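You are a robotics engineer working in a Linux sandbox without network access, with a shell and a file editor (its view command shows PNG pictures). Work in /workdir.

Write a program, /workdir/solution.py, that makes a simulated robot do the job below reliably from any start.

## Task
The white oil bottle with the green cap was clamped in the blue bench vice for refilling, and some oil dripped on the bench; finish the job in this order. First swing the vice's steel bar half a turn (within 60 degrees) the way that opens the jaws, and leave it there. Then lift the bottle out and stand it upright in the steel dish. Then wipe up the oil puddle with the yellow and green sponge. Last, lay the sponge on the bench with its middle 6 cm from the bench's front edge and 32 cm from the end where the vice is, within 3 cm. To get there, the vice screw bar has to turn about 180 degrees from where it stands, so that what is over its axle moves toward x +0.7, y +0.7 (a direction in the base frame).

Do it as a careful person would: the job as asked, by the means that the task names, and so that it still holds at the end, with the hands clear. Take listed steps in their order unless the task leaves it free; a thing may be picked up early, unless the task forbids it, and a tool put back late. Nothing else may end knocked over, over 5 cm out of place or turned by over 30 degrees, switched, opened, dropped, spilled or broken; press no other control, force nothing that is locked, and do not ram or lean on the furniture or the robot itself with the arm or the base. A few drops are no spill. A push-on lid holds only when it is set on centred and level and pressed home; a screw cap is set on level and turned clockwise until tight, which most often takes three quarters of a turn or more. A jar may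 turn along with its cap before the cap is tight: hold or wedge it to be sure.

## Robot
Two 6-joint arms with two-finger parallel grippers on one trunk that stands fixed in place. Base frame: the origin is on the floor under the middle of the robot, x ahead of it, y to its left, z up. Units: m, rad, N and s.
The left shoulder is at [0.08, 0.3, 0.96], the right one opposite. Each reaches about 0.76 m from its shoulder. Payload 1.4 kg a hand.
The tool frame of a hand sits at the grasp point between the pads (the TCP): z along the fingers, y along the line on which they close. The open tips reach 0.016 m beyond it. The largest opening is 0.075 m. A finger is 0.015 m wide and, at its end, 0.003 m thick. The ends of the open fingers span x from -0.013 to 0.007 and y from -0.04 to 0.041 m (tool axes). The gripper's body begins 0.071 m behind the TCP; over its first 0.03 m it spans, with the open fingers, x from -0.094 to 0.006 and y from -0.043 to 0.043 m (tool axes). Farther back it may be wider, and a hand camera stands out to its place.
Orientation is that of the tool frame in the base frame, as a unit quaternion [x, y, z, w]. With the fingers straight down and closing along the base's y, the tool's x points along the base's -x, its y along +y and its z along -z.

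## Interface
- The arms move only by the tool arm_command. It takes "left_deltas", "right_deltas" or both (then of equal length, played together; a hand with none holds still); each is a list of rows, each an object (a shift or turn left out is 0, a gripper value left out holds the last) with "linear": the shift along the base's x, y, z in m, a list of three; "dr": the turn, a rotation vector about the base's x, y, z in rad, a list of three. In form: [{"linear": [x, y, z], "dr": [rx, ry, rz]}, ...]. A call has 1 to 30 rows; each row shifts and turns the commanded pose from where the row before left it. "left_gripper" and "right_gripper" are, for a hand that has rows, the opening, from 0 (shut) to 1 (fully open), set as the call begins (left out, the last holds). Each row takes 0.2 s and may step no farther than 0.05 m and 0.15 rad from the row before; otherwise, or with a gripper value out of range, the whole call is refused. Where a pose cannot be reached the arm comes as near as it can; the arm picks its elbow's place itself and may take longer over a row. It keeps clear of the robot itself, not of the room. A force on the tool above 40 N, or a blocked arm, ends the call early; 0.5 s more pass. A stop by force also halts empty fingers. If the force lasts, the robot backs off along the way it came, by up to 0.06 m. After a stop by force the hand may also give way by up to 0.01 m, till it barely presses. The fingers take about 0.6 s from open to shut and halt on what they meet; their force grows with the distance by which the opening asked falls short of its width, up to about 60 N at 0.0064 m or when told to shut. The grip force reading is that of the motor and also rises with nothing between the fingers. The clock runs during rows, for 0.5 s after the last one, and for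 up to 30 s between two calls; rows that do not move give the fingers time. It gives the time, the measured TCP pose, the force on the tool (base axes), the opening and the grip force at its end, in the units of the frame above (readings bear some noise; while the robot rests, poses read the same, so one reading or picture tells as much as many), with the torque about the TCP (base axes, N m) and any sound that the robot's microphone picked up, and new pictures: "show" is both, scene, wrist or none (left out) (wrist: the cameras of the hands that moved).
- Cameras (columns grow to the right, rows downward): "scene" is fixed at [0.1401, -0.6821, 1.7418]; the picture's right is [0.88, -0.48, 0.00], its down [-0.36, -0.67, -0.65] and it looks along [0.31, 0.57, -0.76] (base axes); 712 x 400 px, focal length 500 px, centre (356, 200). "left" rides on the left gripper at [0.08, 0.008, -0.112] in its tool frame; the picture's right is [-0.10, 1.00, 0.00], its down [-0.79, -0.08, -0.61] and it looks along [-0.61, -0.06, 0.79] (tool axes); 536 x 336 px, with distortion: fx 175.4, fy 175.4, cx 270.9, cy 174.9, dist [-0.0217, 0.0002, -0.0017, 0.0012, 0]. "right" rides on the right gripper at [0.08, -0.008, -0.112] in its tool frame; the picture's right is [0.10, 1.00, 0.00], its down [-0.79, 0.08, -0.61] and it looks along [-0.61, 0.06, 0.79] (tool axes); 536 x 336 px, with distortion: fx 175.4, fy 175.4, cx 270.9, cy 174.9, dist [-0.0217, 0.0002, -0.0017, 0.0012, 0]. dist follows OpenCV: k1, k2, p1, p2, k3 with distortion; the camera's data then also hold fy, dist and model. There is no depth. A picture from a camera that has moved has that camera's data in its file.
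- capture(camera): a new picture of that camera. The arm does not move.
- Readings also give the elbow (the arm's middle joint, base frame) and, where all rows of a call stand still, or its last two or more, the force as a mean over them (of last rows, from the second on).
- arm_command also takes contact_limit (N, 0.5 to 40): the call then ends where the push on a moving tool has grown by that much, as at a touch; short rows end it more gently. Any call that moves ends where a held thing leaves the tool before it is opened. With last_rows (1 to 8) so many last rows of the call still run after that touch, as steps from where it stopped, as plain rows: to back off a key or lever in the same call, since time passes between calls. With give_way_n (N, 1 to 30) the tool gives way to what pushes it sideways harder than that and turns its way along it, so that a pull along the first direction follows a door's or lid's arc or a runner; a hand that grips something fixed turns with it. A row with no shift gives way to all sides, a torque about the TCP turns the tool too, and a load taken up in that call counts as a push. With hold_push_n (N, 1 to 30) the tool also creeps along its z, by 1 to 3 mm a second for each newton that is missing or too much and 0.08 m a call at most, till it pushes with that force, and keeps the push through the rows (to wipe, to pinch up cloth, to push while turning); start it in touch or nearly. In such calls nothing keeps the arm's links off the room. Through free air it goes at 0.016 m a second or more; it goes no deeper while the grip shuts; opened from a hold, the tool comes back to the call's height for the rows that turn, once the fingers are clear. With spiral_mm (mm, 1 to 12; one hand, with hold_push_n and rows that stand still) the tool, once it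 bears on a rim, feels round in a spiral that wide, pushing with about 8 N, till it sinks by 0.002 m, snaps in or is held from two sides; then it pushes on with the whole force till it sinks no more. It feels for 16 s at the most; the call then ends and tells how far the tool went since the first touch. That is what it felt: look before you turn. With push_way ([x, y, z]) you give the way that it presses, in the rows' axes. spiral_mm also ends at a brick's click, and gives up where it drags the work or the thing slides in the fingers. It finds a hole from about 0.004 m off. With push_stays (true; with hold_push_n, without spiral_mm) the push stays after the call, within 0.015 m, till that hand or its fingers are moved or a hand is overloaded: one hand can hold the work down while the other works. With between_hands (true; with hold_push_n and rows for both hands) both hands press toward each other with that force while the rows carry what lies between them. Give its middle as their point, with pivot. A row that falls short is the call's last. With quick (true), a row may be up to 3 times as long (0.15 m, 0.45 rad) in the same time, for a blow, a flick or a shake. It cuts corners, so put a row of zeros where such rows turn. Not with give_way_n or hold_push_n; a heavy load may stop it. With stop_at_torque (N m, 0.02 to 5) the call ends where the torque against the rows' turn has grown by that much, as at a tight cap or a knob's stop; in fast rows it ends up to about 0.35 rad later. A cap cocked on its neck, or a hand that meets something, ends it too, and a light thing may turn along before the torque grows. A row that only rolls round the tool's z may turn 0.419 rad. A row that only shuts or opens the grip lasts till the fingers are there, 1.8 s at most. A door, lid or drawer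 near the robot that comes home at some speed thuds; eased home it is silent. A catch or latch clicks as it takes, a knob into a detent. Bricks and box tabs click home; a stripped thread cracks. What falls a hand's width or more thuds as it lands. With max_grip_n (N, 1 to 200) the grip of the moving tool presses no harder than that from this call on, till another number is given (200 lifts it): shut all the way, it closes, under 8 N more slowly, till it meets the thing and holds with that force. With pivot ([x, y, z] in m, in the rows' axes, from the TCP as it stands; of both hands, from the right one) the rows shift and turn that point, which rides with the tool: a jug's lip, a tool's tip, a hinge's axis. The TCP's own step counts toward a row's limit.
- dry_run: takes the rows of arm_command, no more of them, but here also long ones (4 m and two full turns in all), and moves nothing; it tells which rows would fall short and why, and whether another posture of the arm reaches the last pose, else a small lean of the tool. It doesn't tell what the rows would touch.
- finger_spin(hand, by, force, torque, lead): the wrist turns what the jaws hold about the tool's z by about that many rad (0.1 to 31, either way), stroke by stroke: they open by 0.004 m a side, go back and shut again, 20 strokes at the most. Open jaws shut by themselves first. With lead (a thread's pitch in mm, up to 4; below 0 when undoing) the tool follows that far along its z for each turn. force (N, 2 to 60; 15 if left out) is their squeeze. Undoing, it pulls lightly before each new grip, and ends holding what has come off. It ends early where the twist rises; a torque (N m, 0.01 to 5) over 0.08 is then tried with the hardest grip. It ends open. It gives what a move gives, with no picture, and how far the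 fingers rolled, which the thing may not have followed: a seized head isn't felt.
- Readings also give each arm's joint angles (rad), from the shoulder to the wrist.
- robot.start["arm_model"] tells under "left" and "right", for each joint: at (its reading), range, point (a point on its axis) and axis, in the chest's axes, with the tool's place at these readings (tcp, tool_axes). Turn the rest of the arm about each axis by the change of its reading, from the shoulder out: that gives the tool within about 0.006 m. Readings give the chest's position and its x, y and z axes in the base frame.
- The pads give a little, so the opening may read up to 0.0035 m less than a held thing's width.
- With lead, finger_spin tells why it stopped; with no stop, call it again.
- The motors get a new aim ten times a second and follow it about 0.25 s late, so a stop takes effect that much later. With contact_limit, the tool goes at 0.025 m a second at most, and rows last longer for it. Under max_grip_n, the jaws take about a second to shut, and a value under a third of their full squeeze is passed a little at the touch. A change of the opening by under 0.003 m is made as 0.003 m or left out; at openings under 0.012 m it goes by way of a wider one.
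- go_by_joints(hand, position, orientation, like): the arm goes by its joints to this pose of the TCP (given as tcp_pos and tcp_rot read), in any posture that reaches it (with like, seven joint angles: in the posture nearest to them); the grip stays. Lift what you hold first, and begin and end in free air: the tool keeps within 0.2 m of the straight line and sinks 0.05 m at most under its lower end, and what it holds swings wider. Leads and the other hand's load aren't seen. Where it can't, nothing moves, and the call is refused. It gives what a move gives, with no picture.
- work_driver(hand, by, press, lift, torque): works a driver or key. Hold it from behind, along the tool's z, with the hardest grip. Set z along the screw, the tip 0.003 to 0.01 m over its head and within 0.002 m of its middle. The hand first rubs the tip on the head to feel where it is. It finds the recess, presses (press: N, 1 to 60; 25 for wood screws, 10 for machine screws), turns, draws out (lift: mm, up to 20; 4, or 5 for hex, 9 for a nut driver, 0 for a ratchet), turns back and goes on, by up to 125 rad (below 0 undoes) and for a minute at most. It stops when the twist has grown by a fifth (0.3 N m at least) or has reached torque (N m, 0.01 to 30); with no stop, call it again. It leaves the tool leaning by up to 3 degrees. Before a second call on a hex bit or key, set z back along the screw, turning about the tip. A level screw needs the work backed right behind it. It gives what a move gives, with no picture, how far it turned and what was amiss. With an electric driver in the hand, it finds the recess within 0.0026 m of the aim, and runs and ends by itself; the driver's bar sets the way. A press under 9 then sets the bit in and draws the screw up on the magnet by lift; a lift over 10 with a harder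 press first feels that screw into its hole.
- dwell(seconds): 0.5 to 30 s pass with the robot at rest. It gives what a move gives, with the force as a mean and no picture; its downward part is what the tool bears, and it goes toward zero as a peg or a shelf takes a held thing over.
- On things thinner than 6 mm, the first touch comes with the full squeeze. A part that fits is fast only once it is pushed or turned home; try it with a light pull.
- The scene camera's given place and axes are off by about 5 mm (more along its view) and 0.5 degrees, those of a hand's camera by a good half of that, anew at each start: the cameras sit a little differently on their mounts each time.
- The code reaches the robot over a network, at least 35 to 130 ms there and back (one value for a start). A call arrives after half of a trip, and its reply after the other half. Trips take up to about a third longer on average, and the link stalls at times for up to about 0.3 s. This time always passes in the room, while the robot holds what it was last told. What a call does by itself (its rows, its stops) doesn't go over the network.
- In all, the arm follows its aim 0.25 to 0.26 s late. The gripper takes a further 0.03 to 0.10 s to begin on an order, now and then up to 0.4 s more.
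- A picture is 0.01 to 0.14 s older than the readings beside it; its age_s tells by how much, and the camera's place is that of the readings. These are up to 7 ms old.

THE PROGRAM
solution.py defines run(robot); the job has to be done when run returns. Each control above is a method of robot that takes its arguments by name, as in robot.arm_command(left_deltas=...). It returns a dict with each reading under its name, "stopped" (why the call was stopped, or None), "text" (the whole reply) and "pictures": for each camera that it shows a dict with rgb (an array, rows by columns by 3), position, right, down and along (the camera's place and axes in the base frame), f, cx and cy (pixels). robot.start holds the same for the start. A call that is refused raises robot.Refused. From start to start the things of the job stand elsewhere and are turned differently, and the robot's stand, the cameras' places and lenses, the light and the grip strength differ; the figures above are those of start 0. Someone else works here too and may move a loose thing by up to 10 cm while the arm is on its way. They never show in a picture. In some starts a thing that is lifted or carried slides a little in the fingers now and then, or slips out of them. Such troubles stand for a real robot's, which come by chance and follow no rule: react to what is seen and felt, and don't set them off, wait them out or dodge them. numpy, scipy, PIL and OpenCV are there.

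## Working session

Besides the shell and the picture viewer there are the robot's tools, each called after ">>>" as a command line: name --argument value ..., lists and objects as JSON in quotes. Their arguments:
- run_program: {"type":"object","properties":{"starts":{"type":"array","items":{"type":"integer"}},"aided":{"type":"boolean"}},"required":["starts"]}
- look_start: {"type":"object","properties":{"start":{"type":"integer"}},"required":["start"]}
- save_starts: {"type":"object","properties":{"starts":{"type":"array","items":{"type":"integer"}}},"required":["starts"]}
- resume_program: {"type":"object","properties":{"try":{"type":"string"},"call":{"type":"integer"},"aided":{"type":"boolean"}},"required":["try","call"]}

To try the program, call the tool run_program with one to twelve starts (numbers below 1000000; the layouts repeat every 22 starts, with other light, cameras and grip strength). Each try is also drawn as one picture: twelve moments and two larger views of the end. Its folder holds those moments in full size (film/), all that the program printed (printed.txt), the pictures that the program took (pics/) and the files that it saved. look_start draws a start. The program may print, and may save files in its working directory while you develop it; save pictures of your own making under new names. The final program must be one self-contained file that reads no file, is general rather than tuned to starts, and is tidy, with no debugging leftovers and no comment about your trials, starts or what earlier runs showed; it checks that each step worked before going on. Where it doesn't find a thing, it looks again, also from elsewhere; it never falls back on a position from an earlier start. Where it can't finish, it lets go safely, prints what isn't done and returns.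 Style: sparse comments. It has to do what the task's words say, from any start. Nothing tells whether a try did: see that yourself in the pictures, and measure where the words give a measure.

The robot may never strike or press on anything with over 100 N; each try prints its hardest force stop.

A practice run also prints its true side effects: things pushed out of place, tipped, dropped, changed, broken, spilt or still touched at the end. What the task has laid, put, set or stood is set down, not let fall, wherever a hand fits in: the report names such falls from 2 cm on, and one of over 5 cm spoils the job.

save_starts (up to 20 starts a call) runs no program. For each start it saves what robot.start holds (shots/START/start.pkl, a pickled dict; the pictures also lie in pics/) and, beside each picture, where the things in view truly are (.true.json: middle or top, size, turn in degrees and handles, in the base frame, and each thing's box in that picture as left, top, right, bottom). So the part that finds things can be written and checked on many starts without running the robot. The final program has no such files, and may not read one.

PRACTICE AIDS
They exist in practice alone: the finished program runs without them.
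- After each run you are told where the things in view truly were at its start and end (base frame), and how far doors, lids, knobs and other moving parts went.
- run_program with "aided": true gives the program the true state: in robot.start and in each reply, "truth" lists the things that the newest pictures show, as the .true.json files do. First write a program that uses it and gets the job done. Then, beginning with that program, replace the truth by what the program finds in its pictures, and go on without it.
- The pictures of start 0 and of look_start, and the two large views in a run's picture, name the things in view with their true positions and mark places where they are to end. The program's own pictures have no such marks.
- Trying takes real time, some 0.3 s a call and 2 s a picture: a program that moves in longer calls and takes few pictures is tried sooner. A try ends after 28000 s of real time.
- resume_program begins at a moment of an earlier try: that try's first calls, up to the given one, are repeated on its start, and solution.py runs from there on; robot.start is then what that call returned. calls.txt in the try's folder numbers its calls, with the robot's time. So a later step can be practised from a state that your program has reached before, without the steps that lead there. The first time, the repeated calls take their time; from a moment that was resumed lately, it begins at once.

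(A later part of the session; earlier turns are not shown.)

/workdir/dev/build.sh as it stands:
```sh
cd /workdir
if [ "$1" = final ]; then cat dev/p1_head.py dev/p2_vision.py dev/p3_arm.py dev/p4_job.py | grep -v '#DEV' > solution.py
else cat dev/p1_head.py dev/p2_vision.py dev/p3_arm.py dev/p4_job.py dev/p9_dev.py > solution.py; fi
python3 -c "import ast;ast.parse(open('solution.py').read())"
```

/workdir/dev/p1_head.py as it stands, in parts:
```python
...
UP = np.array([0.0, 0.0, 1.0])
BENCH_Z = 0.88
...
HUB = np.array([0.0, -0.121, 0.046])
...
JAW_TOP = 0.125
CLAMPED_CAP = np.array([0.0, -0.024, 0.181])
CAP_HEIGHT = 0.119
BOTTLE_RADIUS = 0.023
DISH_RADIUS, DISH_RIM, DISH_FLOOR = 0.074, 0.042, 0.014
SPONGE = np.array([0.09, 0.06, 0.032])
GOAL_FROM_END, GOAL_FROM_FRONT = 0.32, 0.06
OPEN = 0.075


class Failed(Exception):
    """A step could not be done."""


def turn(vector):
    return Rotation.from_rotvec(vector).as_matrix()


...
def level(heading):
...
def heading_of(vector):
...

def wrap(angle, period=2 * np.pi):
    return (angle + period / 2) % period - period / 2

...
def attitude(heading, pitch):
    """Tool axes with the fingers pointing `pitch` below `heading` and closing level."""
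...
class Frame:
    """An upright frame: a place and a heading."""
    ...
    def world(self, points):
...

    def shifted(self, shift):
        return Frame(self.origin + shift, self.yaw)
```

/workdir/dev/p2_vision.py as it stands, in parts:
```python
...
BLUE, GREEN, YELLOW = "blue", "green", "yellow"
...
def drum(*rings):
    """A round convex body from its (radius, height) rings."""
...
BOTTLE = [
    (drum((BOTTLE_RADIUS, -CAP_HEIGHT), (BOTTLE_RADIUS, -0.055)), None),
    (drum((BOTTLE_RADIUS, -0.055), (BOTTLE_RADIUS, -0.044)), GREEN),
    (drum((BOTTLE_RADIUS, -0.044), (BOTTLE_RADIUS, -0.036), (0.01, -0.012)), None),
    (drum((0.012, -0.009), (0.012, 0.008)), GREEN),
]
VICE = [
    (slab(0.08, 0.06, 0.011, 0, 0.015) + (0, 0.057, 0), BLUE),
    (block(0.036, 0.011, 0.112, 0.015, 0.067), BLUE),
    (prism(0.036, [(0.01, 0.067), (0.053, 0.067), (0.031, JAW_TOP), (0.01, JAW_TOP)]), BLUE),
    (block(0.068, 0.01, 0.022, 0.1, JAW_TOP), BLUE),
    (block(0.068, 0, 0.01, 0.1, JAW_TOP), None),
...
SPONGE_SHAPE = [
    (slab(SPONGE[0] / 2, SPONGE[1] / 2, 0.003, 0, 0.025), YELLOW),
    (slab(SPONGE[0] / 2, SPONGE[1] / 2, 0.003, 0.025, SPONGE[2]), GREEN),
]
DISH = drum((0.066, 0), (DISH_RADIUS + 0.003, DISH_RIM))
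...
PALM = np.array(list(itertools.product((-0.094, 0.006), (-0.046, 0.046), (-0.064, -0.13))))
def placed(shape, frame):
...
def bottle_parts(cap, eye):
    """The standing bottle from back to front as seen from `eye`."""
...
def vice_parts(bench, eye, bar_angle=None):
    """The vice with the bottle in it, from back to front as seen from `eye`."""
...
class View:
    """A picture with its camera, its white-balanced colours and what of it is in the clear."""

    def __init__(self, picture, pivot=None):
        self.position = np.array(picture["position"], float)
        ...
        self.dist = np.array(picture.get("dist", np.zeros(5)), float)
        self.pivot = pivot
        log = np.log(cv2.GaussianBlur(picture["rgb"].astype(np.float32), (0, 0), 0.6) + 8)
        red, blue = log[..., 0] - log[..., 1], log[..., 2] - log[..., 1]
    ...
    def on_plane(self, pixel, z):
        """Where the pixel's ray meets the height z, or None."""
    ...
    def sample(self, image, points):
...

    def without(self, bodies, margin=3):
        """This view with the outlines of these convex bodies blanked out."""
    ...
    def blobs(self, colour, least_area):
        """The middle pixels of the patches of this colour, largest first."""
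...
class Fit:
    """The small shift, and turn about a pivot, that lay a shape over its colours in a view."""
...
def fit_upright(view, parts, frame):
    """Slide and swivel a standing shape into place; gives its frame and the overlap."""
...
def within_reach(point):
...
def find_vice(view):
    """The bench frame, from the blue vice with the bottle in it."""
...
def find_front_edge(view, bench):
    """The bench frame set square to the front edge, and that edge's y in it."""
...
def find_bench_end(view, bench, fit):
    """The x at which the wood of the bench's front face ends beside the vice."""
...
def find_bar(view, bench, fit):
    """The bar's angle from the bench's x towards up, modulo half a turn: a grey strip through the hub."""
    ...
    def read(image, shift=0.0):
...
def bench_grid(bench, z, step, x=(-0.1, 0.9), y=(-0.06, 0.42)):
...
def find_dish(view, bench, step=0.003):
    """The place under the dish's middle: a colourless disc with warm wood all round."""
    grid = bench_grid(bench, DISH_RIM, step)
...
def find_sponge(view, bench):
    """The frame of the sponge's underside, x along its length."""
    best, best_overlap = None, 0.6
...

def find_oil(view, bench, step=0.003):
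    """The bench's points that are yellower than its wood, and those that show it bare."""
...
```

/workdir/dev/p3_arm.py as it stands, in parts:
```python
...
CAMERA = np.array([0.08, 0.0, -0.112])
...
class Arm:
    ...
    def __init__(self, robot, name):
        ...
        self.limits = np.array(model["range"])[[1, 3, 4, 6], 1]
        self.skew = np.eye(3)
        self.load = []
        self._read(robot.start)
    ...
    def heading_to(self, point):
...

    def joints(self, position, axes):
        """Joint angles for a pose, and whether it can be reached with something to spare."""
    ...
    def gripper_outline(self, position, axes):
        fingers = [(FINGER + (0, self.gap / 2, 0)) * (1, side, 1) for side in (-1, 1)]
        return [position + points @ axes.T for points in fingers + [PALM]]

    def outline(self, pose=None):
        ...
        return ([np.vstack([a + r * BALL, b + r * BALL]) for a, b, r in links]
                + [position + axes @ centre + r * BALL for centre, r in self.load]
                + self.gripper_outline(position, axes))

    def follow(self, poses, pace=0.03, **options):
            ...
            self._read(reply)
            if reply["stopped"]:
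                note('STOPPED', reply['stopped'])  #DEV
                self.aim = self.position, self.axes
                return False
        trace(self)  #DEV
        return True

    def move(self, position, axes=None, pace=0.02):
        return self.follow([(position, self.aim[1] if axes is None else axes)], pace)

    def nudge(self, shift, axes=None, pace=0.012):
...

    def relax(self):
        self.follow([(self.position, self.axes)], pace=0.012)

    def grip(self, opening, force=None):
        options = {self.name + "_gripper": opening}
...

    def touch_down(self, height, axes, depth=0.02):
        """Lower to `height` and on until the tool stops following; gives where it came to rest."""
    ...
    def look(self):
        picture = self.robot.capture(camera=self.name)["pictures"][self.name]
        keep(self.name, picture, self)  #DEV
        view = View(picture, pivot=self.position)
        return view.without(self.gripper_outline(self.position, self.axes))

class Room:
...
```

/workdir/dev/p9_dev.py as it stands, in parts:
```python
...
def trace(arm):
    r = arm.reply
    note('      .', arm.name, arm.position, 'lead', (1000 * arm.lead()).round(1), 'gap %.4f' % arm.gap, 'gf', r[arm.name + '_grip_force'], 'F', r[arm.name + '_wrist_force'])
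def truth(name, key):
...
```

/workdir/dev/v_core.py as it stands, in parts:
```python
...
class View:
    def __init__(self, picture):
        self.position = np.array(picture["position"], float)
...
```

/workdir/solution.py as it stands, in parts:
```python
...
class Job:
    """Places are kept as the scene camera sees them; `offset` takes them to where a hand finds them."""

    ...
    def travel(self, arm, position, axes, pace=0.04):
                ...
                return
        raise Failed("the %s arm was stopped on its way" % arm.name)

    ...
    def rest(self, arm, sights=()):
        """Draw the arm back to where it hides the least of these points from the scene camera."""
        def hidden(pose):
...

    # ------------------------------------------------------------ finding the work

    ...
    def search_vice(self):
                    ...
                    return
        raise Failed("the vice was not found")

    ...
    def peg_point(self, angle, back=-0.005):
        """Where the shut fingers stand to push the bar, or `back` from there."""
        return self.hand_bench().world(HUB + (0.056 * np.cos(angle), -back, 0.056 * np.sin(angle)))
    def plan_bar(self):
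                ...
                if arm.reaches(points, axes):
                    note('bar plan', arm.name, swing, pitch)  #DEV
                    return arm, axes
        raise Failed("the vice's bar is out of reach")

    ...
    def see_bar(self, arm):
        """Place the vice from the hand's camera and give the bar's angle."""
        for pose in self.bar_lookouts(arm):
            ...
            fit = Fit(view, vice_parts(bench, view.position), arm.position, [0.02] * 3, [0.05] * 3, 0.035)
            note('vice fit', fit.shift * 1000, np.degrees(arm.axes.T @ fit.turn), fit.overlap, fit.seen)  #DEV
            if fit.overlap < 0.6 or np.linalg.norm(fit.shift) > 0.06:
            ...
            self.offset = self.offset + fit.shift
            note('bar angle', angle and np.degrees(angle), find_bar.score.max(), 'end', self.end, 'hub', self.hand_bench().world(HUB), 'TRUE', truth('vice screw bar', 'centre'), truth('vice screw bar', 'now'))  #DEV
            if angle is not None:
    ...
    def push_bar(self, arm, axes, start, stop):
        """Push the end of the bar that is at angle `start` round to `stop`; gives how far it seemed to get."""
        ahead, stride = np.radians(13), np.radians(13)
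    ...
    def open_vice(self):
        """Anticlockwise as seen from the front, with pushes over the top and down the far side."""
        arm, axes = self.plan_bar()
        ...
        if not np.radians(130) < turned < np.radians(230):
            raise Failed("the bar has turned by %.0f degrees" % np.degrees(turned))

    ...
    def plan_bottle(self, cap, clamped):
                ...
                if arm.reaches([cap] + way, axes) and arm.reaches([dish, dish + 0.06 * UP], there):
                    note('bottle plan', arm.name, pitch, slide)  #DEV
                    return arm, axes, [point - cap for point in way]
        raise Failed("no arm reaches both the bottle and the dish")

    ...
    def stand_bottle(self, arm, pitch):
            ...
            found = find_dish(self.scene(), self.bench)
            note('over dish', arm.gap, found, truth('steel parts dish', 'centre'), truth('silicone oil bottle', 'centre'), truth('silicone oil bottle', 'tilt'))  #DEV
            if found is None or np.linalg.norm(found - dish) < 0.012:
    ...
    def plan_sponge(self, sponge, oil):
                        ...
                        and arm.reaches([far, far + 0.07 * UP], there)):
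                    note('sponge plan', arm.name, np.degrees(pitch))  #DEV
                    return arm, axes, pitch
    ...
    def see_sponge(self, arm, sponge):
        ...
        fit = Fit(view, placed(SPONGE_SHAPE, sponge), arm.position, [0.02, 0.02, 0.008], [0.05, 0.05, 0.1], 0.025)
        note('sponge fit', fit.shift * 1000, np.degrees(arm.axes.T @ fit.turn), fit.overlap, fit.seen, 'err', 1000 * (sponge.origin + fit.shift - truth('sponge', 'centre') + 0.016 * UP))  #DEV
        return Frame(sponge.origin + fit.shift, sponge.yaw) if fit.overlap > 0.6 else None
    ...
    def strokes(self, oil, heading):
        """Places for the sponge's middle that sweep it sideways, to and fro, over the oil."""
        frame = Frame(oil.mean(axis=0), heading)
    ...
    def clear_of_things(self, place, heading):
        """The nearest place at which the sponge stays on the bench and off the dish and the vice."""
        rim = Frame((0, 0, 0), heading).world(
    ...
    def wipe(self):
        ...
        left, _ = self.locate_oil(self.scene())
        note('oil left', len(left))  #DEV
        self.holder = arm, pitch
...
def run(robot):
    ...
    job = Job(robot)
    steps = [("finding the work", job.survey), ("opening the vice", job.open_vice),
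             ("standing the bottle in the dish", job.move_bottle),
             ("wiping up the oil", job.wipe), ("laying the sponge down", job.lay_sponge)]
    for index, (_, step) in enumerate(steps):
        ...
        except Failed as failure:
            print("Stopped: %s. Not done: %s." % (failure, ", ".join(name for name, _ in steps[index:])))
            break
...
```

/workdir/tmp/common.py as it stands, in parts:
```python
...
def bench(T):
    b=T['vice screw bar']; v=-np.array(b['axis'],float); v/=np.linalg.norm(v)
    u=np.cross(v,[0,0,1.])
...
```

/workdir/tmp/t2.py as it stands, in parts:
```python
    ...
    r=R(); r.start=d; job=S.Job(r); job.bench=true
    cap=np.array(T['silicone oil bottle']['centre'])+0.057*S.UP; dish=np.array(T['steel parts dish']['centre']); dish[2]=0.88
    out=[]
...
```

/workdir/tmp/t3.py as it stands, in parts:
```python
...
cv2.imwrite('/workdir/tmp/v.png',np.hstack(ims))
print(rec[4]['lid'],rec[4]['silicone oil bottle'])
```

View /workdir/tmp/v.png

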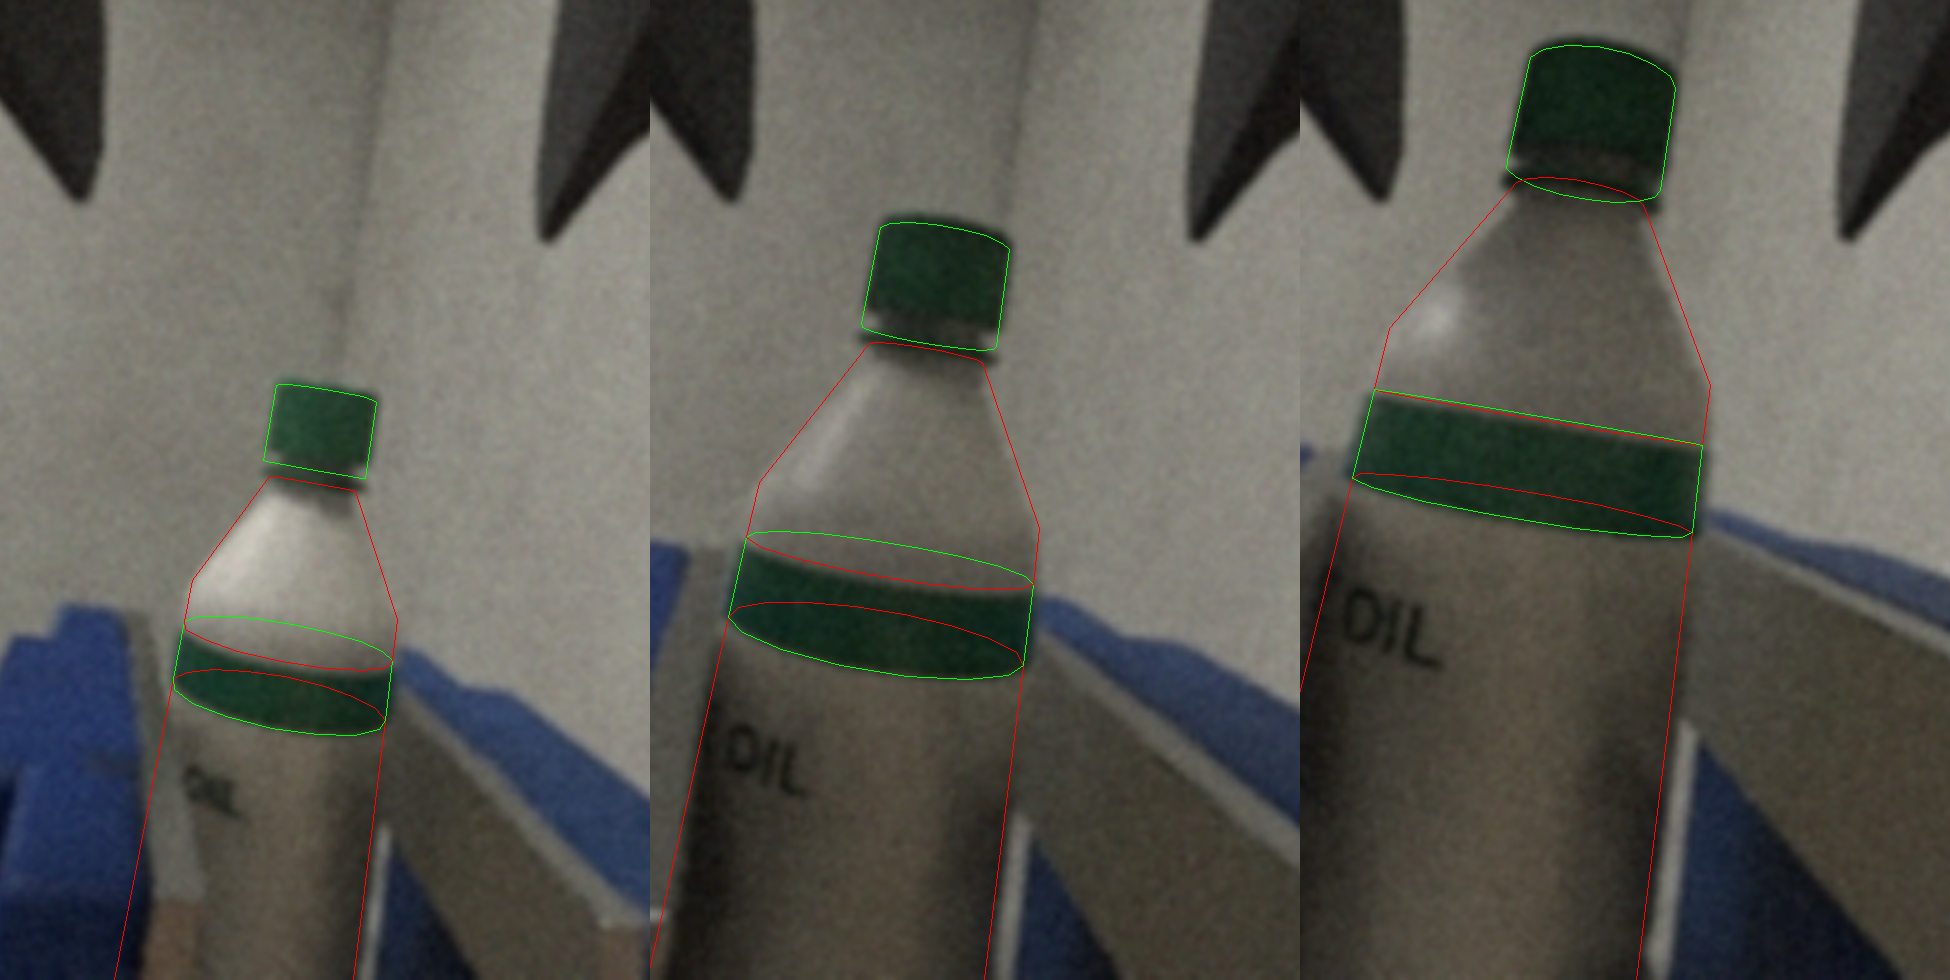

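```bash
cd /workdir && python3 - <<'EOF'
s=open('dev/p1_head.py').read()
s=s.replace('''    """A step could not be done."""
''','''    """A step could not be done."""


class Slipped(Exception):
    """What a hand held has left it."""
''')
s=s.replace("OPEN = 0.075\n","SPONGE_GRASP = 0.025\n")
s=s.replace('''def wrap(''','''def flat_distance(a, b):
    return np.linalg.norm((a - b)[..., :2], axis=-1)


def wrap(''')
open('dev/p1_head.py','w').write(s)

s=open('dev/p2_vision.py').read()
s=s.replace('''(0.01, -0.012)), None),
    (drum((0.012, -0.009), (0.012, 0.008)), GREEN),''','''(0.01, -0.014)), None),
    (drum((0.012, -0.014), (0.012, -0.012)), GREEN),
    (drum((0.01, -0.012), (0.01, -0.008)), None),
    (drum((0.012, -0.008), (0.012, 0.008)), GREEN),''')
s=s.replace("def __init__(self, picture, pivot=None):","def __init__(self, picture):").replace("        self.pivot = pivot\n        log","        log")
s=s.replace('''    def without(self, bodies, margin=3):''','''    def shifted(self, shift):
        view = copy.copy(self)
        view.position = self.position + shift
        return view

    def without(self, bodies, margin=3):''')
a=s.index('def find_oil(')
s=s[:a]+'''def in_jaws(bench, cap):
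    x, y, _ = bench.local(cap) - CLAMPED_CAP
    return abs(x) < 0.04 and abs(y) < 0.025


def find_bottle(view, bench, dish):
    """The cap of the bottle where it stands in the jaws, in the dish or on the bench."""
    def cap_height(cap):
        if in_jaws(bench, cap):
            return CLAMPED_CAP[2]
        return CAP_HEIGHT + (DISH_FLOOR if flat_distance(cap, dish) < DISH_RADIUS else 0)

    best, best_overlap = None, 0.4
    for pixel in view.blobs(GREEN, 20)[:8]:
        for height in (CLAMPED_CAP[2], DISH_FLOOR + CAP_HEIGHT, CAP_HEIGHT):
            cap = view.on_plane(pixel, BENCH_Z + height)
            if within_reach(cap) and np.isclose(cap_height(cap), height):
                frame, overlap = fit_upright(view, bottle_parts(cap, view.position), Frame(cap))
                if overlap > best_overlap:
                    best, best_overlap = frame.origin, overlap
                break
    note('find_bottle', best, best_overlap)  #DEV
    return best


def find_oil(view, grid, cell):
    """Which of the bench's points are yellower than its wood, and which are in sight at all."""
    strong = sum(view.colours.values())
    clear = view.clear * (cv2.dilate(strong, np.ones((7, 7), np.uint8)) < 0.6)
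    known = view.sample(clear.astype(np.float32), grid) > 0.9
    red, blue, light = (view.sample(image, grid) for image in (view.red, view.blue, view.light))
    warm = known & (red - blue > 0.2)
    if warm.sum() < 200:
        return np.zeros_like(known), np.zeros_like(known)
    warm &= light > np.median(light[warm]) - 0.6
    tint = (np.median((red + blue)[warm]) - red - blue) * warm
    find_oil.tint = tint  #DEV
    oil = (cv2.GaussianBlur(tint, (0, 0), 1.0) > 0.075) & warm
    count, labels, stats, _ = cv2.connectedComponentsWithStats(oil.astype(np.uint8))
    patches = [i for i in range(1, count) if stats[i, cv2.CC_STAT_AREA] * cell ** 2 > 8e-5]
    return np.isin(labels, patches), known


def widened(mask, cells):
    kernel = cv2.getStructuringElement(cv2.MORPH_ELLIPSE, (2 * cells + 1, 2 * cells + 1))
    return cv2.dilate(mask.astype(np.uint8), kernel) > 0


def largest_patch(mask, cells):
    """The part of the mask that holds most of it, bridging gaps of twice that many cells."""
    _, labels = cv2.connectedComponents(widened(mask, cells).astype(np.uint8))
    return mask & (labels == np.bincount(labels[mask], minlength=1).argmax())
'''
open('dev/p2_vision.py','w').write(s)

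s=open('dev/p3_arm.py').read()
s=s.replace("        self.skew = np.eye(3)\n","")
s=s.replace('''    def joints(self, position, axes):''','''    def pitch(self):
        return -np.arcsin(self.axes[2, 2])

    def joints(self, position, axes):''')
s=s.replace('''            if reply["stopped"]:
                note('STOPPED', reply['stopped'])  #DEV
                self.aim = self.position, self.axes
                return False
''','''            if reply["stopped"]:
                note('STOPPED', reply['stopped'])  #DEV
                self.aim = self.position, self.axes
            if self.load and (self.gap < 0.008 or "left the tool" in str(reply["stopped"])):
                note('SLIPPED', self.position, self.gap)  #DEV
                self.load, self.aim = [], (self.position, self.axes)
                raise Slipped
            if reply["stopped"]:
                return False
''')
s=s.replace('''    def relax(self):
        self.follow([(self.position, self.axes)], pace=0.012)

''','')
s=s.replace('''    def touch_down(''','''    def release(self):
        """Ease off, open and draw back."""
        self.nudge(UP * (-self.lead()[2] - 0.005))
        self.load = []
        self.grip(1)
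        self.move(self.position - 0.06 * self.axes[:, 2] + 0.02 * UP, self.axes, pace=0.012)

    def touch_down(''')
s=s.replace('''        view = View(picture, pivot=self.position)
        return view.without(self.gripper_outline(self.position, self.axes))''','''        return View(picture).without(self.gripper_outline(self.position, self.axes))''')
s=s.replace('''                + [position + axes @ centre + r * BALL for centre, r in self.load]
                + self.gripper_outline(position, axes))''','''                + self.gripper_outline(position, axes))''')
s=s.replace('''        return [position + points @ axes.T for points in fingers + [PALM]]''','''        load = [centre + 1.2 * radius * BALL for centre, radius in self.load]
        return [position + points @ axes.T for points in fingers + [PALM] + load]''')
open('dev/p3_arm.py','w').write(s)
EOF
cat > dev/p4_job.py <<'EOF'


# ---------------------------------------------------------------- the job

OIL_CELL = 0.003


class Job:
    """Places are kept as the scene camera sees them; `offset` takes them to where a hand finds them."""

    def __init__(self, robot):
        self.robot = robot
        self.arms = [Arm(robot, name) for name in ("left", "right")]
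        self.first_view = View(robot.start["pictures"]["scene"])
        self.bench = self.end = self.dish = self.cap = self.sponge = None
        self.front = 0.0
        self.offset = np.zeros(3)
        self.holder = self.hold_pitch = None

    # ------------------------------------------------------------ getting about

    def hand_bench(self):
        return self.bench.shifted(self.offset)

    def room(self, skip=None):
        things = {}
        if self.dish is not None:
            things["dish"] = self.dish + self.offset, DISH_RADIUS, DISH_RIM
        if self.cap is not None:
            things["bottle"] = self.cap + self.offset, BOTTLE_RADIUS, self.cap[2] - BENCH_Z + 0.01
        if self.sponge is not None:
            things["sponge"] = self.sponge.origin + self.offset, 0.045, SPONGE[2]
        things.pop(skip, None)
        return Room(self.hand_bench(), things.values())

    def travel(self, arm, position, axes):
        for _ in range(3):
            if arm.follow(self.room().route(arm, position, axes), pace=0.025 if arm.load else 0.04):
                return
        raise Failed("the %s arm was stopped on its way" % arm.name)

    def rest_poses(self, arm):
        pitch = self.hold_pitch if arm.load else np.radians(50)
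        headings = np.sign(arm.base[1]) * np.radians([15, 40, 65, 90, -10])
        return [(arm.base + (0.15 + 0.19 * np.cos(pitch)) * level(h) + 0.14 * UP, attitude(h, pitch))
                for h in headings]

    def rest(self, arm, sights=None):
        """Draw the arm back to where it hides the least of these points from the scene camera."""
        if sights is None:
            sights = bench_grid(self.bench, 0.03, 0.04, x=(-0.08, 0.55), y=(-0.04, 0.3)).reshape(-1, 3)

        def hidden(pose):
            view = self.first_view.without(arm.outline(pose), margin=8)
            return 1 - view.sample(view.clear, sights).mean()

        poses = self.rest_poses(arm)
        best = int(np.argmin([hidden(pose) + 0.004 * i for i, pose in enumerate(poses)]))
        if np.linalg.norm(poses[best][0] - arm.position) > 0.03:
            self.travel(arm, *poses[best])

    # ------------------------------------------------------------ looking

    def unmask(self, view):
        return view.without([body for arm in self.arms for body in arm.outline()])

    def scene(self):
        picture = self.robot.capture(camera="scene")["pictures"]["scene"]
        keep('scene', picture, self)  #DEV
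        return self.unmask(View(picture))

    def lookout(self, spot):
        """An arm and a pose from which its camera looks down on this spot of the bench."""
        spot = spot + self.offset
        arms = sorted(self.arms, key=lambda arm: (bool(arm.load), np.linalg.norm(arm.base - spot)))
        for arm in arms:
            if arm.load and self.cap is None:
                continue
            for distance, pitch in itertools.product((0.26, 0.32), np.radians([75, 65, 55, 48])):
                heading = arm.heading_to(spot)
                ray = attitude(heading, pitch - np.radians(6 if arm.load else 18))[:, 2]
                axes = attitude(heading, pitch)
                position = spot - distance * ray - axes @ CAMERA
                if arm.reaches([position], axes) and self.room().clearance(arm, [(position, axes)])[0] > 0.03:
                    return arm, position, axes
        return None

    def views(self, near=None):
        """Views of the work, each from somewhere else: the scene camera's first, then the hands'."""
        yield self.scene()
        places = [arm.position for arm in self.arms]
        for arm in self.arms:
            self.rest(arm)
        if any(np.linalg.norm(arm.position - place) > 0.02 for arm, place in zip(self.arms, places)):
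            yield self.scene()
        spots = list(self.bench.world([(0.2, 0.1, 0), (0.4, 0.15, 0), (0.05, 0.05, 0), (0.55, 0.15, 0)]))
        for spot in spots if near is None else [np.r_[near[:2], BENCH_Z]] + spots:
            plan = self.lookout(spot)
            if plan is not None:
                arm = plan[0]
                self.travel(*plan)
                view = arm.look().shifted(-self.offset)
                self.rest(arm)
                yield view

    def find(self, what, finder, near=None):
        for view in self.views(near):
            found = finder(view)
            if found is not None:
                return found
        raise Failed("%s was not found" % what)

    def locate_dish(self):
        bottle = [] if self.cap is None else [points + self.cap for points, _ in BOTTLE]
        self.dish = self.find("the dish", lambda view: find_dish(view.without(bottle), self.bench), self.dish)
        note('dish', self.dish, 'err', 1000 * (self.dish + self.offset - truth('steel parts dish', 'centre') + 0.021 * UP))  #DEV

    def locate_bottle(self, near):
        self.cap = self.find("the standing bottle", lambda view: find_bottle(view, self.bench, self.dish), near)
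        note('bottle', self.cap, 'err', 1000 * (self.cap + self.offset - truth('silicone oil bottle', 'centre') - 0.057 * UP), truth('silicone oil bottle', 'tilt'))  #DEV

    def locate_sponge(self, near):
        self.sponge = self.find("the sponge", lambda view: find_sponge(view, self.bench), near)
        note('sponge', self.sponge.origin, 'err', 1000 * (self.sponge.origin + self.offset - truth('sponge', 'centre') + 0.016 * UP))  #DEV

    # ------------------------------------------------------------ finding the work

    def survey(self):
        self.bench = find_vice(self.unmask(self.first_view))
        for arm in self.arms:
            arm.grip(0)
        if self.bench is None:
            self.search_vice()
        self.cap = self.bench.world(CLAMPED_CAP)
        for arm in self.arms:
            self.rest(arm)
        view = self.scene()
        self.bench = find_vice(view) or self.bench
        self.bench, self.front = find_front_edge(view, self.bench) or (self.bench, self.front)
        self.cap = self.bench.world(CLAMPED_CAP)
        self.dish, self.sponge = find_dish(view, self.bench), find_sponge(view, self.bench)
        note('survey', self.bench.origin, np.degrees(self.bench.yaw), 'front', self.front, 'dish', self.dish, 'sponge', self.sponge and self.sponge.origin)  #DEV

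    def search_vice(self):
        for arm in self.arms:
            inward = -0.04 * level(arm.heading_to(arm.position))
            arm.follow([(arm.position + inward + UP * h, arm.axes) for h in (0, 0.12)])
        for poses in zip(*map(self.rest_poses, self.arms)):
            for arm, pose in zip(self.arms, poses):
                arm.follow([pose])
            for look in [self.scene] + [arm.look for arm in self.arms]:
                self.bench = find_vice(look())
                if self.bench is not None:
                    return
        raise Failed("the vice was not found")

    # ------------------------------------------------------------ the vice's bar

    def peg_point(self, angle, back=-0.005):
        """Where the shut fingers stand to push the bar, or `back` from there."""
        return self.hand_bench().world(HUB + (0.056 * np.cos(angle), -back, 0.056 * np.sin(angle)))

    def plan_bar(self):
        inward = self.bench.yaw + np.pi / 2
        points = [self.peg_point(a, back) for a in np.radians(np.arange(10, 261, 25))
                  for back in (-0.012, 0.05)]
        leans = sorted(itertools.product(range(-40, 41, 10), range(15, 56, 5)),
                       key=lambda lean: abs(lean[0]) + abs(lean[1] - 28))
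        for swing, pitch in leans:
            axes = attitude(inward + np.radians(swing), np.radians(pitch))
            for arm in self.arms:
                if arm.reaches(points, axes):
                    note('bar plan', arm.name, swing, pitch)  #DEV
                    return arm, axes
        raise Failed("the vice's bar is out of reach")

    def bar_lookouts(self, arm):
        hub, inward = self.hand_bench().world(HUB), self.bench.yaw + np.pi / 2
        for swing in (0, -15, 15, -30, 30):
            heading = inward + np.radians(swing)
            for back, pitch in itertools.product((0.075, 0.05), (35, 45, 25)):
                axes = attitude(heading, np.radians(pitch))
                position = hub - back * level(heading) + (0.12 - 0.001 * pitch) * UP
                if arm.reaches([position], axes):
                    yield position, axes
                    break

    def see_bar(self, arm):
        """Place the vice from the hand's camera and give the bar's angle."""
        def fit_vice(angle=None):
            parts = vice_parts(bench, view.position, angle)
            return Fit(view, parts, arm.position, [0.02] * 3, [0.05] * 3, capture=0.035)

        for pose in self.bar_lookouts(arm):
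            self.travel(arm, *pose)
            view, bench = arm.look(), self.hand_bench()
            angle = find_bar(view, bench, fit_vice())
            fit = fit_vice(angle)
            note('vice fit', fit.shift * 1000, np.degrees(arm.axes.T @ fit.turn), fit.overlap, fit.seen, 'score', find_bar.score.max())  #DEV
            if angle is None or fit.overlap < 0.65 or np.linalg.norm(fit.shift) > 0.06:
                continue
            self.offset = self.offset + fit.shift
            if self.end is None:
                self.end = find_bench_end(view, bench, fit)
            note('bar angle', np.degrees(angle), 'end', self.end, 'hub err', 1000 * (self.hand_bench().world(HUB) - truth('vice screw bar', 'centre')), 'TRUE', truth('vice screw bar', 'now') - 2880)  #DEV
            if self.end is not None:
                return angle
        raise Failed("the vice's bar and the bench's end were not found")

    def push_bar(self, arm, axes, start, stop):
        """Push the end of the bar that is at angle `start` round to `stop`; gives how far it seemed to get."""
        ahead, stride = np.radians(13), np.radians(13)
        entry = start - np.radians(38)
        self.travel(arm, self.peg_point(entry, back=0.05), axes)
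        if not arm.settle(self.peg_point(entry), axes, 0.004):
            arm.move(self.peg_point(entry, back=0.05), axes)
            return start
        angle = entry
        for _ in range(30):
            if angle > stop - ahead - np.radians(3) or np.linalg.norm(arm.lead()) > 0.08:
                break
            target = self.peg_point(min(angle + stride, stop - ahead + np.radians(3)))
            if not arm.nudge(target - arm.position, axes, pace=0.007):
                break
            x, _, z = self.hand_bench().local(arm.position) - HUB
            angle += wrap(np.arctan2(z, x) - angle)
            note('      . peg', round(np.degrees(angle)), round(1000 * np.hypot(x, z)), round(1000 * _), 'lead', (1000 * arm.lead()).round(), truth('vice screw bar', 'now') - 2880)  #DEV
        note('pushed', np.degrees(start), np.degrees(stop), np.degrees(angle + ahead), 'lead', 1000 * arm.lead())  #DEV
        arm.follow([(arm.position, arm.axes), (self.peg_point(angle - ahead), axes),
                    (self.peg_point(angle - ahead, back=0.05), axes)], pace=0.012)
        return max(angle + ahead, start)

    def open_vice(self):
        """Anticlockwise as seen from the front, with pushes over the top and down the far side."""
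        arm, axes = self.plan_bar()
        lowest, highest = np.radians([50, 252])
        angle, turned = self.see_bar(arm), 0.0
        for _ in range(6):
            if turned > np.radians(160):
                break
            start = (angle - lowest) % np.pi + lowest
            stop = min(start + np.pi - turned, highest)
            felt = self.push_bar(arm, axes, start, stop)
            angle = self.see_bar(arm)
            turned += felt - start + wrap(angle - felt, np.pi)
            note('turned', np.degrees(turned))  #DEV
        self.rest(arm)
        if not np.radians(130) < turned < np.radians(230):
            raise Failed("the bar has turned by %.0f degrees" % np.degrees(turned))

    # ------------------------------------------------------------ the bottle

    def way_up(self, arm, cap, axes, shelter):
        """Shifts that lift the bottle, drawing it along the jaws only as far as the reach demands."""
        slot = self.bench.axes[:, 0] * np.sign(self.bench.axes[:, 0] @ (arm.base - cap))
        way = []
        for rise in np.linspace(0, shelter + 0.025, 4)[1:]:
            shifts = [rise * UP + slide * slot for slide in np.arange(0, 0.07, 0.005)]
            way += [shift for shift in shifts if arm.reaches([cap + shift], axes)][:1]
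        return way if len(way) == 3 else None

    def plan_bottle(self, cap):
        """The arm, its tool's axes for the grasp, and the way up."""
        dish = self.dish + self.offset + (DISH_FLOOR + CAP_HEIGHT) * UP
        shelter = JAW_TOP + CAP_HEIGHT - CLAMPED_CAP[2] if in_jaws(self.bench, self.cap) else DISH_RIM
        room, plans = self.room(skip="bottle"), []
        for arm, pitch, swing in itertools.product(self.arms, range(20, -3, -2), (0, -20, 20)):
            axes = attitude(arm.heading_to(cap) + np.radians(swing), np.radians(pitch))
            there = attitude(arm.heading_to(dish), np.radians(pitch))
            if not (arm.reaches([cap], axes) and arm.reaches([dish, dish + 0.06 * UP], there)):
                continue
            way = self.way_up(arm, cap, axes, shelter)
            if way is not None:
                clearance = room.clearance(arm, [(cap - back * axes[:, 2], axes) for back in (0, 0.04, 0.08)]).min()
                cost = (600 * flat_distance(way[-1], 0) + 2000 * max(0.015 - clearance, 0) + 0.2 * abs(swing)
                        + 3 * max(5 - pitch, 0) - 0.3 * pitch)
                plans.append((cost, arm, axes, way))
        if not plans:
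            raise Failed("no arm reaches both the bottle and the dish")
        return min(plans, key=lambda plan: plan[0])[1:]

    def see_cap(self, arm, cap):
        view = arm.look()
        fit = Fit(view, bottle_parts(cap, view.position), arm.position, [0.015] * 3, (0.03, 0.03, 0.005), 0.03)
        note('cap fit', fit.shift * 1000, np.degrees(arm.axes.T @ fit.turn), fit.overlap, fit.seen, 'err', 1000 * (cap + fit.shift - truth('lid', 'centre')))  #DEV
        return cap + fit.shift if fit.overlap > 0.5 and np.linalg.norm(fit.shift) < 0.04 else None

    def pick_bottle(self):
        """Take the bottle by its cap and lift it clear; False if the cap was missed."""
        cap = self.cap + self.offset
        arm, axes, way = self.plan_bottle(cap)
        self.holder, self.hold_pitch = arm, -np.arcsin(axes[2, 2])
        note('bottle plan', arm.name, np.degrees(self.hold_pitch), np.degrees(heading_of(axes[:, 2]) - arm.heading_to(cap)), np.array(way))  #DEV
        self.travel(arm, cap - 0.08 * axes[:, 2] + 0.005 * UP, axes)
        arm.grip(1)
        for back, tolerance in ((0.035, 0.005), (0.0, 0.002)):
            cap = self.see_cap(arm, cap)
            if cap is None or not arm.settle(cap - back * axes[:, 2], axes, tolerance):
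                return False
        arm.grip(0, force=35)
        note('gripped', arm.gap, arm.reply[arm.name + '_grip_force'])  #DEV
        if not 0.018 < arm.gap < 0.03:
            return False
        arm.load = [(arm.axes.T @ (-depth * UP), 0.026) for depth in (0.045, 0.07, 0.097)]
        self.cap = None
        for shift in way:
            if not arm.settle(cap + shift, axes, 0.007, pace=0.008):
                raise Failed("the bottle does not come free")
            note('lift', arm.gap, arm.reply[arm.name + '_grip_force'], truth('silicone oil bottle', 'centre'), truth('silicone oil bottle', 'tilt'))  #DEV
        return True

    def roomiest_attitude(self, arm, position, skip):
        """Axes for setting the load down there that keep the hand's camera off other things."""
        load, arm.load = arm.load, []
        room, options = self.room(skip), []
        for swing in (0, -15, 15, -30, 30, -45, 45):
            axes = attitude(arm.heading_to(position) + np.radians(swing), self.hold_pitch)
            if swing == 0 or arm.reaches([position, position + 0.06 * UP], axes):
                options.append((min(room.clearance(arm, [(position, axes)])[0], 0.02) - 1e-4 * abs(swing), axes))
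        arm.load = load
        return max(options, key=lambda option: option[0])[1]

    def stand_bottle(self):
        arm = self.holder
        for _ in range(5):
            dish = self.dish
            cap = dish + self.offset + (DISH_FLOOR + CAP_HEIGHT) * UP
            axes = self.roomiest_attitude(arm, cap, skip=None)
            self.travel(arm, cap + 0.06 * UP, axes)
            found = find_dish(self.scene(), self.bench)
            note('over dish', arm.gap, arm.reply[arm.name + '_grip_force'], found, truth('steel parts dish', 'centre'), truth('silicone oil bottle', 'centre'), truth('silicone oil bottle', 'tilt'))  #DEV
            if found is not None and flat_distance(found, dish) > 0.015:
                self.locate_dish()
                continue
            excess = arm.touch_down(cap[2], axes) - cap[2]
            note('touch', excess, arm.lead())  #DEV
            if excess < 0.018:
                self.cap = arm.position - self.offset
                arm.release()
                return
            arm.move(arm.position + 0.05 * UP, axes)
            self.rest(arm, [dish])
            self.locate_dish()
        raise Failed("the bottle could not be set down in the dish")

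    def move_bottle(self):
        self.locate_dish()
        for _ in range(6):
            try:
                if self.pick_bottle():
                    self.stand_bottle()
                else:
                    self.holder.release()
            except Slipped:
                self.cap = self.holder.position - self.offset
                self.holder.release()
            self.rest(self.holder)
            self.locate_bottle(self.cap)
            self.locate_dish()
            if flat_distance(self.cap, self.dish) < DISH_RADIUS - BOTTLE_RADIUS - 0.012:
                return
        raise Failed("the bottle does not stand in the dish")

    # ------------------------------------------------------------ the sponge

    def plan_sponge(self, sponge, far_places):
        """The arm and its tool's axes for a grasp that also reaches these places on the bench."""
        grasp, room, plans = sponge.origin + SPONGE_GRASP * UP, self.room(skip="sponge"), []
        for arm, pitch, flip in itertools.product(self.arms, range(76, 29, -2), (0, np.pi)):
            axes = attitude(sponge.yaw + flip, np.radians(pitch))
            way_in = [grasp - back * axes[:, 2] for back in (0, 0.035, 0.07)]
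            if not arm.reaches(way_in + [grasp + 0.05 * UP], axes):
                continue
            if all(arm.reaches([place + h * UP for h in (0, 0.07)], attitude(arm.heading_to(place), np.radians(pitch)))
                   for place in far_places):
                clearance = room.clearance(arm, [(point, axes) for point in way_in]).min()
                askew = abs(wrap(sponge.yaw + flip - arm.heading_to(grasp)))
                plans.append((abs(pitch - 56) + 3000 * max(0.01 - clearance, 0) + 8 * askew, arm, axes))
        if not plans:
            raise Failed("no arm reaches both the sponge and where it is needed")
        return min(plans, key=lambda plan: plan[0])[1:]

    def see_sponge(self, arm, sponge):
        fit = Fit(arm.look(), placed(SPONGE_SHAPE, sponge), arm.position, (0.02, 0.02, 0.008), (0.05, 0.05, 0.1), 0.025)
        note('sponge fit', fit.shift * 1000, np.degrees(arm.axes.T @ fit.turn), fit.overlap, fit.seen, 'err', 1000 * (sponge.origin + fit.shift - truth('sponge', 'centre') + 0.016 * UP))  #DEV
        if fit.overlap > 0.7 and np.linalg.norm(fit.shift) < 0.03 and abs(fit.turn[2]) < 0.2:
            return sponge.shifted(fit.shift)
        return None

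    def grasp_sponge(self, far_places):
        sponge = self.sponge.shifted(self.offset)
        arm, axes = self.plan_sponge(sponge, far_places)
        self.holder, self.hold_pitch = arm, -np.arcsin(axes[2, 2])
        note('sponge plan', arm.name, np.degrees(self.hold_pitch), np.degrees(wrap(heading_of(axes[:, 2]) - arm.heading_to(sponge.origin))))  #DEV
        self.travel(arm, sponge.origin + SPONGE_GRASP * UP - 0.07 * axes[:, 2], axes)
        arm.grip(1)
        for back, tolerance in ((0.04, 0.004), (0.0, 0.002)):
            sponge = self.see_sponge(arm, sponge)
            if sponge is None or not arm.settle(sponge.origin + SPONGE_GRASP * UP - back * axes[:, 2], axes, tolerance):
                return False
        arm.grip(0, force=15)
        note('gripped', arm.gap, arm.reply[arm.name + '_grip_force'])  #DEV
        if arm.gap < 0.015:
            return False
        along = level(heading_of(axes[:, 2]))
        arm.load = [(arm.axes.T @ (along * x - 0.003 * UP), 0.027) for x in (-0.025, 0.025)]
        self.sponge = None
        arm.move(arm.position + 0.05 * UP, axes)
        return True

    def pick_sponge(self, far_places):
        for _ in range(4):
            if self.holder.load:
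                return
            self.locate_sponge(self.sponge and self.sponge.origin)
            if not self.grasp_sponge([place + self.offset for place in far_places]):
                self.holder.release()
                self.rest(self.holder)
        if not self.holder.load:
            raise Failed("the sponge could not be taken")

    def recover_sponge(self):
        arm = self.holder
        self.sponge = Frame(np.r_[(arm.position - self.offset)[:2], BENCH_Z])
        arm.release()
        self.rest(arm)

    def clear_of_things(self, place, heading):
        """The nearest place at which the sponge stays on the bench and off the dish and the vice."""
        rim = Frame((0, 0, 0), heading).world(
            [(x, y, 0) for x in np.linspace(-0.046, 0.046, 7) for y in (-0.031, 0, 0.031)])
        shifts = np.array([(x, y, 0) for x, y in itertools.product(np.arange(-0.1, 0.101, 0.002), repeat=2)])
        options = place + shifts[np.linalg.norm(shifts, axis=1).argsort()]
        points = options[:, None] + rim
        local = self.bench.local(points)
        free = ((flat_distance(points, self.dish).min(axis=1) > DISH_RADIUS + 0.008)
                & ((np.abs(local[..., 0]) > 0.09) | (local[..., 1] > 0.126)).all(axis=1)
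                & (self.bench.local(options)[:, 1] > self.front + 0.025))
        return options[free.argmax()]

    # ------------------------------------------------------------ the oil

    def locate_oil(self, wiped=None):
        """The bench's points with oil on them: the puddle, or what is left round the wiped points."""
        grid = bench_grid(self.bench, 0, OIL_CELL, x=(-0.1, 0.6), y=(self.front + 0.006, 0.36))
        local = self.bench.local(grid)
        bare = (flat_distance(grid, self.dish) > DISH_RADIUS + 0.015) & (np.abs(local[..., 0]) > 0.1)
        bodies = ([points for points, _ in placed(VICE, self.bench)] + [DISH + self.dish]
                  + [points + self.cap for points, _ in BOTTLE])
        known, oil, seen = (np.zeros(grid.shape[:2], bool) for _ in range(3))
        near = None
        if wiped is not None:
            near = wiped.mean(axis=0)
            known = flat_distance(grid[:, :, None], wiped[::4]).min(axis=2) < 0.006
        for view in self.views(near):
            found, in_sight = find_oil(view.without(bodies), grid, OIL_CELL)
            oil, seen = oil | found, seen | in_sight
            puddle = largest_patch(oil, 4) if wiped is None else oil & widened(known, 10)
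            around = widened(puddle | known, 4) & bare
            note('oil view', found.sum(), puddle.sum(), around.sum(), (around & ~seen).sum())  #DEV
            if around.sum() * OIL_CELL ** 2 > 0.002 and seen[around].mean() > 0.9:
                break
        return grid[puddle]

    def strokes(self, oil, heading):
        """Places for the sponge's middle that sweep it sideways, to and fro, over the oil."""
        frame = Frame(oil.mean(axis=0), heading)
        (x0, y0, _), (x1, y1, _) = frame.local(oil).min(axis=0), frame.local(oil).max(axis=0)
        first, last = min(x0 + 0.028, (x0 + x1) / 2), max(x1 - 0.028, (x0 + x1) / 2)
        lanes = np.linspace(last, first, max(2, int((last - first) / 0.035) + 2))
        ends = [y1 + 0.01, y0 - 0.01]
        places = []
        for x in lanes:
            places += [self.clear_of_things(frame.world((x, y, 0)), heading) for y in ends]
            ends.reverse()
        return places

    def sweep(self, oil):
        arm = self.holder
        heading = arm.heading_to(oil.mean(axis=0))
        axes = attitude(heading, self.hold_pitch)
        places = [place + self.offset + SPONGE_GRASP * UP for place in self.strokes(oil, heading)]
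        self.travel(arm, places[0] + 0.04 * UP, axes)
        arm.settle(places[0] + 0.008 * UP, axes, 0.005)
        for place in places:
            for _ in range(3):
                arm.nudge(np.r_[(place - arm.position)[:2], -0.026 - arm.lead()[2]], axes, pace=0.008)
                note('   wipe', (1000 * (arm.position - place)).round(), arm.gap, truth('sponge', 'centre'))  #DEV
                if flat_distance(place, arm.position) < 0.006:
                    break
        arm.follow([(arm.position, arm.axes), (arm.position + 0.05 * UP, axes)], pace=0.015)

    def wipe(self):
        puddle = oil = self.locate_oil()
        if not len(puddle):
            raise Failed("the oil was not found")
        note('oil', len(oil), self.bench.local(oil).min(axis=0), self.bench.local(oil).max(axis=0))  #DEV
        far_places = self.strokes(puddle, self.holder.heading_to(puddle.mean(axis=0))) + [self.goal()]
        for _ in range(6):
            try:
                self.pick_sponge(far_places)
                self.sweep(oil)
                self.rest(self.holder, puddle)
                oil = self.locate_oil(puddle)
                note('oil left', len(oil))  #DEV
            except Slipped:
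                self.recover_sponge()
            if not len(oil):
                return
        raise Failed("some oil is left")

    # ------------------------------------------------------------ laying down

    def goal(self):
        return self.bench.world((self.end + GOAL_FROM_END, self.front + GOAL_FROM_FRONT, 0))

    def set_down(self, place, height):
        """Set the load down on the bench with the TCP that high over it."""
        arm = self.holder
        position = place + self.offset + height * UP
        axes = attitude(arm.heading_to(position), self.hold_pitch)
        self.travel(arm, position + 0.04 * UP, axes)
        arm.settle(position + 0.02 * UP, axes, 0.004)
        rest = arm.touch_down(position[2], axes, depth=0.012)
        note('touch', rest - position[2], arm.lead())  #DEV
        arm.release()

    def lay_sponge(self):
        aim = self.goal()
        for _ in range(5):
            try:
                self.pick_sponge([aim])
                self.set_down(aim, SPONGE_GRASP)
            except Slipped:
                self.recover_sponge()
                continue
            self.sponge = Frame(aim)
            self.rest(self.holder, [aim + SPONGE[2] * UP])
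            self.locate_sponge(aim)
            miss = self.sponge.origin - self.goal()
            note('laid', 1000 * miss)  #DEV
            if np.linalg.norm(miss) < 0.016:
                return
            if np.linalg.norm(miss) < 0.04:
                aim = aim - 0.7 * miss
        raise Failed("the sponge is not at its place")

    def let_go(self):
        """Set down on the bench whatever is held, and draw the hands back."""
        if self.holder is not None and self.holder.load:
            if self.cap is None:
                self.set_down(self.clear_of_things(self.bench.world((0.15, 0.16, 0)), 0), CAP_HEIGHT)
            else:
                self.set_down(self.clear_of_things(self.goal(), 0), SPONGE_GRASP)
        if self.bench is not None:
            for arm in self.arms:
                self.rest(arm)


def run(robot):
    robot = spy(robot)  #DEV
    job = Job(robot)
    steps = [("finding the work", job.survey), ("opening the vice", job.open_vice),
             ("standing the bottle in the dish", job.move_bottle),
             ("wiping up the oil", job.wipe), ("laying the sponge down", job.lay_sponge)]
    for index, (_, step) in enumerate(steps):
        try:
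            step()
        except (Failed, robot.Refused) as failure:
            print("Stopped: %s. Not done: %s." % (failure, ", ".join(name for name, _ in steps[index:])))
            note('FAILED', failure)  #DEV
            break
    try:
        job.let_go()
    except (Failed, Slipped, robot.Refused):
        print("The hands could not be drawn back.")
    finish()  #DEV
EOF
sh dev/build.sh && cat > tmp/t4.py <<'EOF'
from dv import *
from common import load,bench as tb
import time
class R: pass
for s in range(22):
    d,T=load(s); o,B=tb(T); true=S.Frame(o+0.13*B[:,0],S.heading_of(B[:,0]))
    r=R(); r.start=d; job=S.Job(r); job.bench=true; job.end=-0.13
    cap=np.array(T['silicone oil bottle']['centre'])+0.057*S.UP; dish=np.array(T['steel parts dish']['centre']); dish[2]=0.88
    co=np.array(T['sponge']['corners']); ee=max([co[1]-co[0],co[2]-co[1]],key=lambda x:np.linalg.norm(x[:2]))
    sp=S.Frame(np.r_[T['sponge']['centre'][:2],0.88],S.heading_of(ee))
    job.cap=cap; job.dish=dish; job.sponge=sp
    t=time.process_time()
    arm,axes,way=job.plan_bottle(cap); pitch=-np.degrees(np.arcsin(axes[2,2])); job.holder=arm; job.hold_pitch=np.radians(pitch)
    t=time.process_time()-t
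    job.cap=None
    c=dish+0.133*S.UP
    ra=job.roomiest_attitude(arm,c,None)
    cl=job.room().clearance(arm,[(c,ra)])
    arm.load=[1]; rp=[arm.reaches([p],a) for p,a in job.rest_poses(arm)]; arm.load=[]
    job.cap=c
    oil=true.world([(x,y,0) for x in np.linspace(0.14,0.23,9) for y in np.linspace(0.03,0.108,9) if np.hypot(x-0.185,y-0.069)<0.046])
    far=job.strokes(oil,arm.heading_to(oil.mean(0)))+[job.goal()]
    a2,ax2=job.plan_sponge(sp,far)
    lo=job.lookout(oil.mean(0))
    print(s,arm.name,round(pitch),round(np.degrees(S.heading_of(axes[:,2])-arm.heading_to(cap))),'slide',[round(float(S.flat_distance(w,0)),3) for w in way],'dish swing',round(np.degrees(S.heading_of(ra[:,2])-arm.heading_to(c))),cl,all(rp),
      '| sponge',a2.name,round(-np.degrees(np.arcsin(ax2[2,2]))),round(np.degrees(S.wrap(S.heading_of(ax2[:,2])-a2.heading_to(sp.origin)))),'| look',lo and (lo[0].name,round(-np.degrees(np.arcsin(lo[2][2,2])))),round(t,1))
EOF
cd tmp && python3 t4.py
```

```text
0 right 10 0 slide [0.0, 0.0, 0.0] dish swing 0 [0.024] True | sponge right 56 -22 | look ('right', 65) 0.1
1 right 6 0 slide [0.0, 0.0, 0.0] dish swing -30 [0.026] True | sponge right 54 42 | look ('right', 55) 0.1Traceback (most recent call last):
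  File "/workdir/tmp/t4.py", line 23, in <module>
    a2,ax2=job.plan_sponge(sp,far)
           ~~~~~~~~~~~~~~~^^^^^^^^
  File "S", line 1123, in plan_sponge
S.Failed: no arm reaches both the sponge and where it is needed
```

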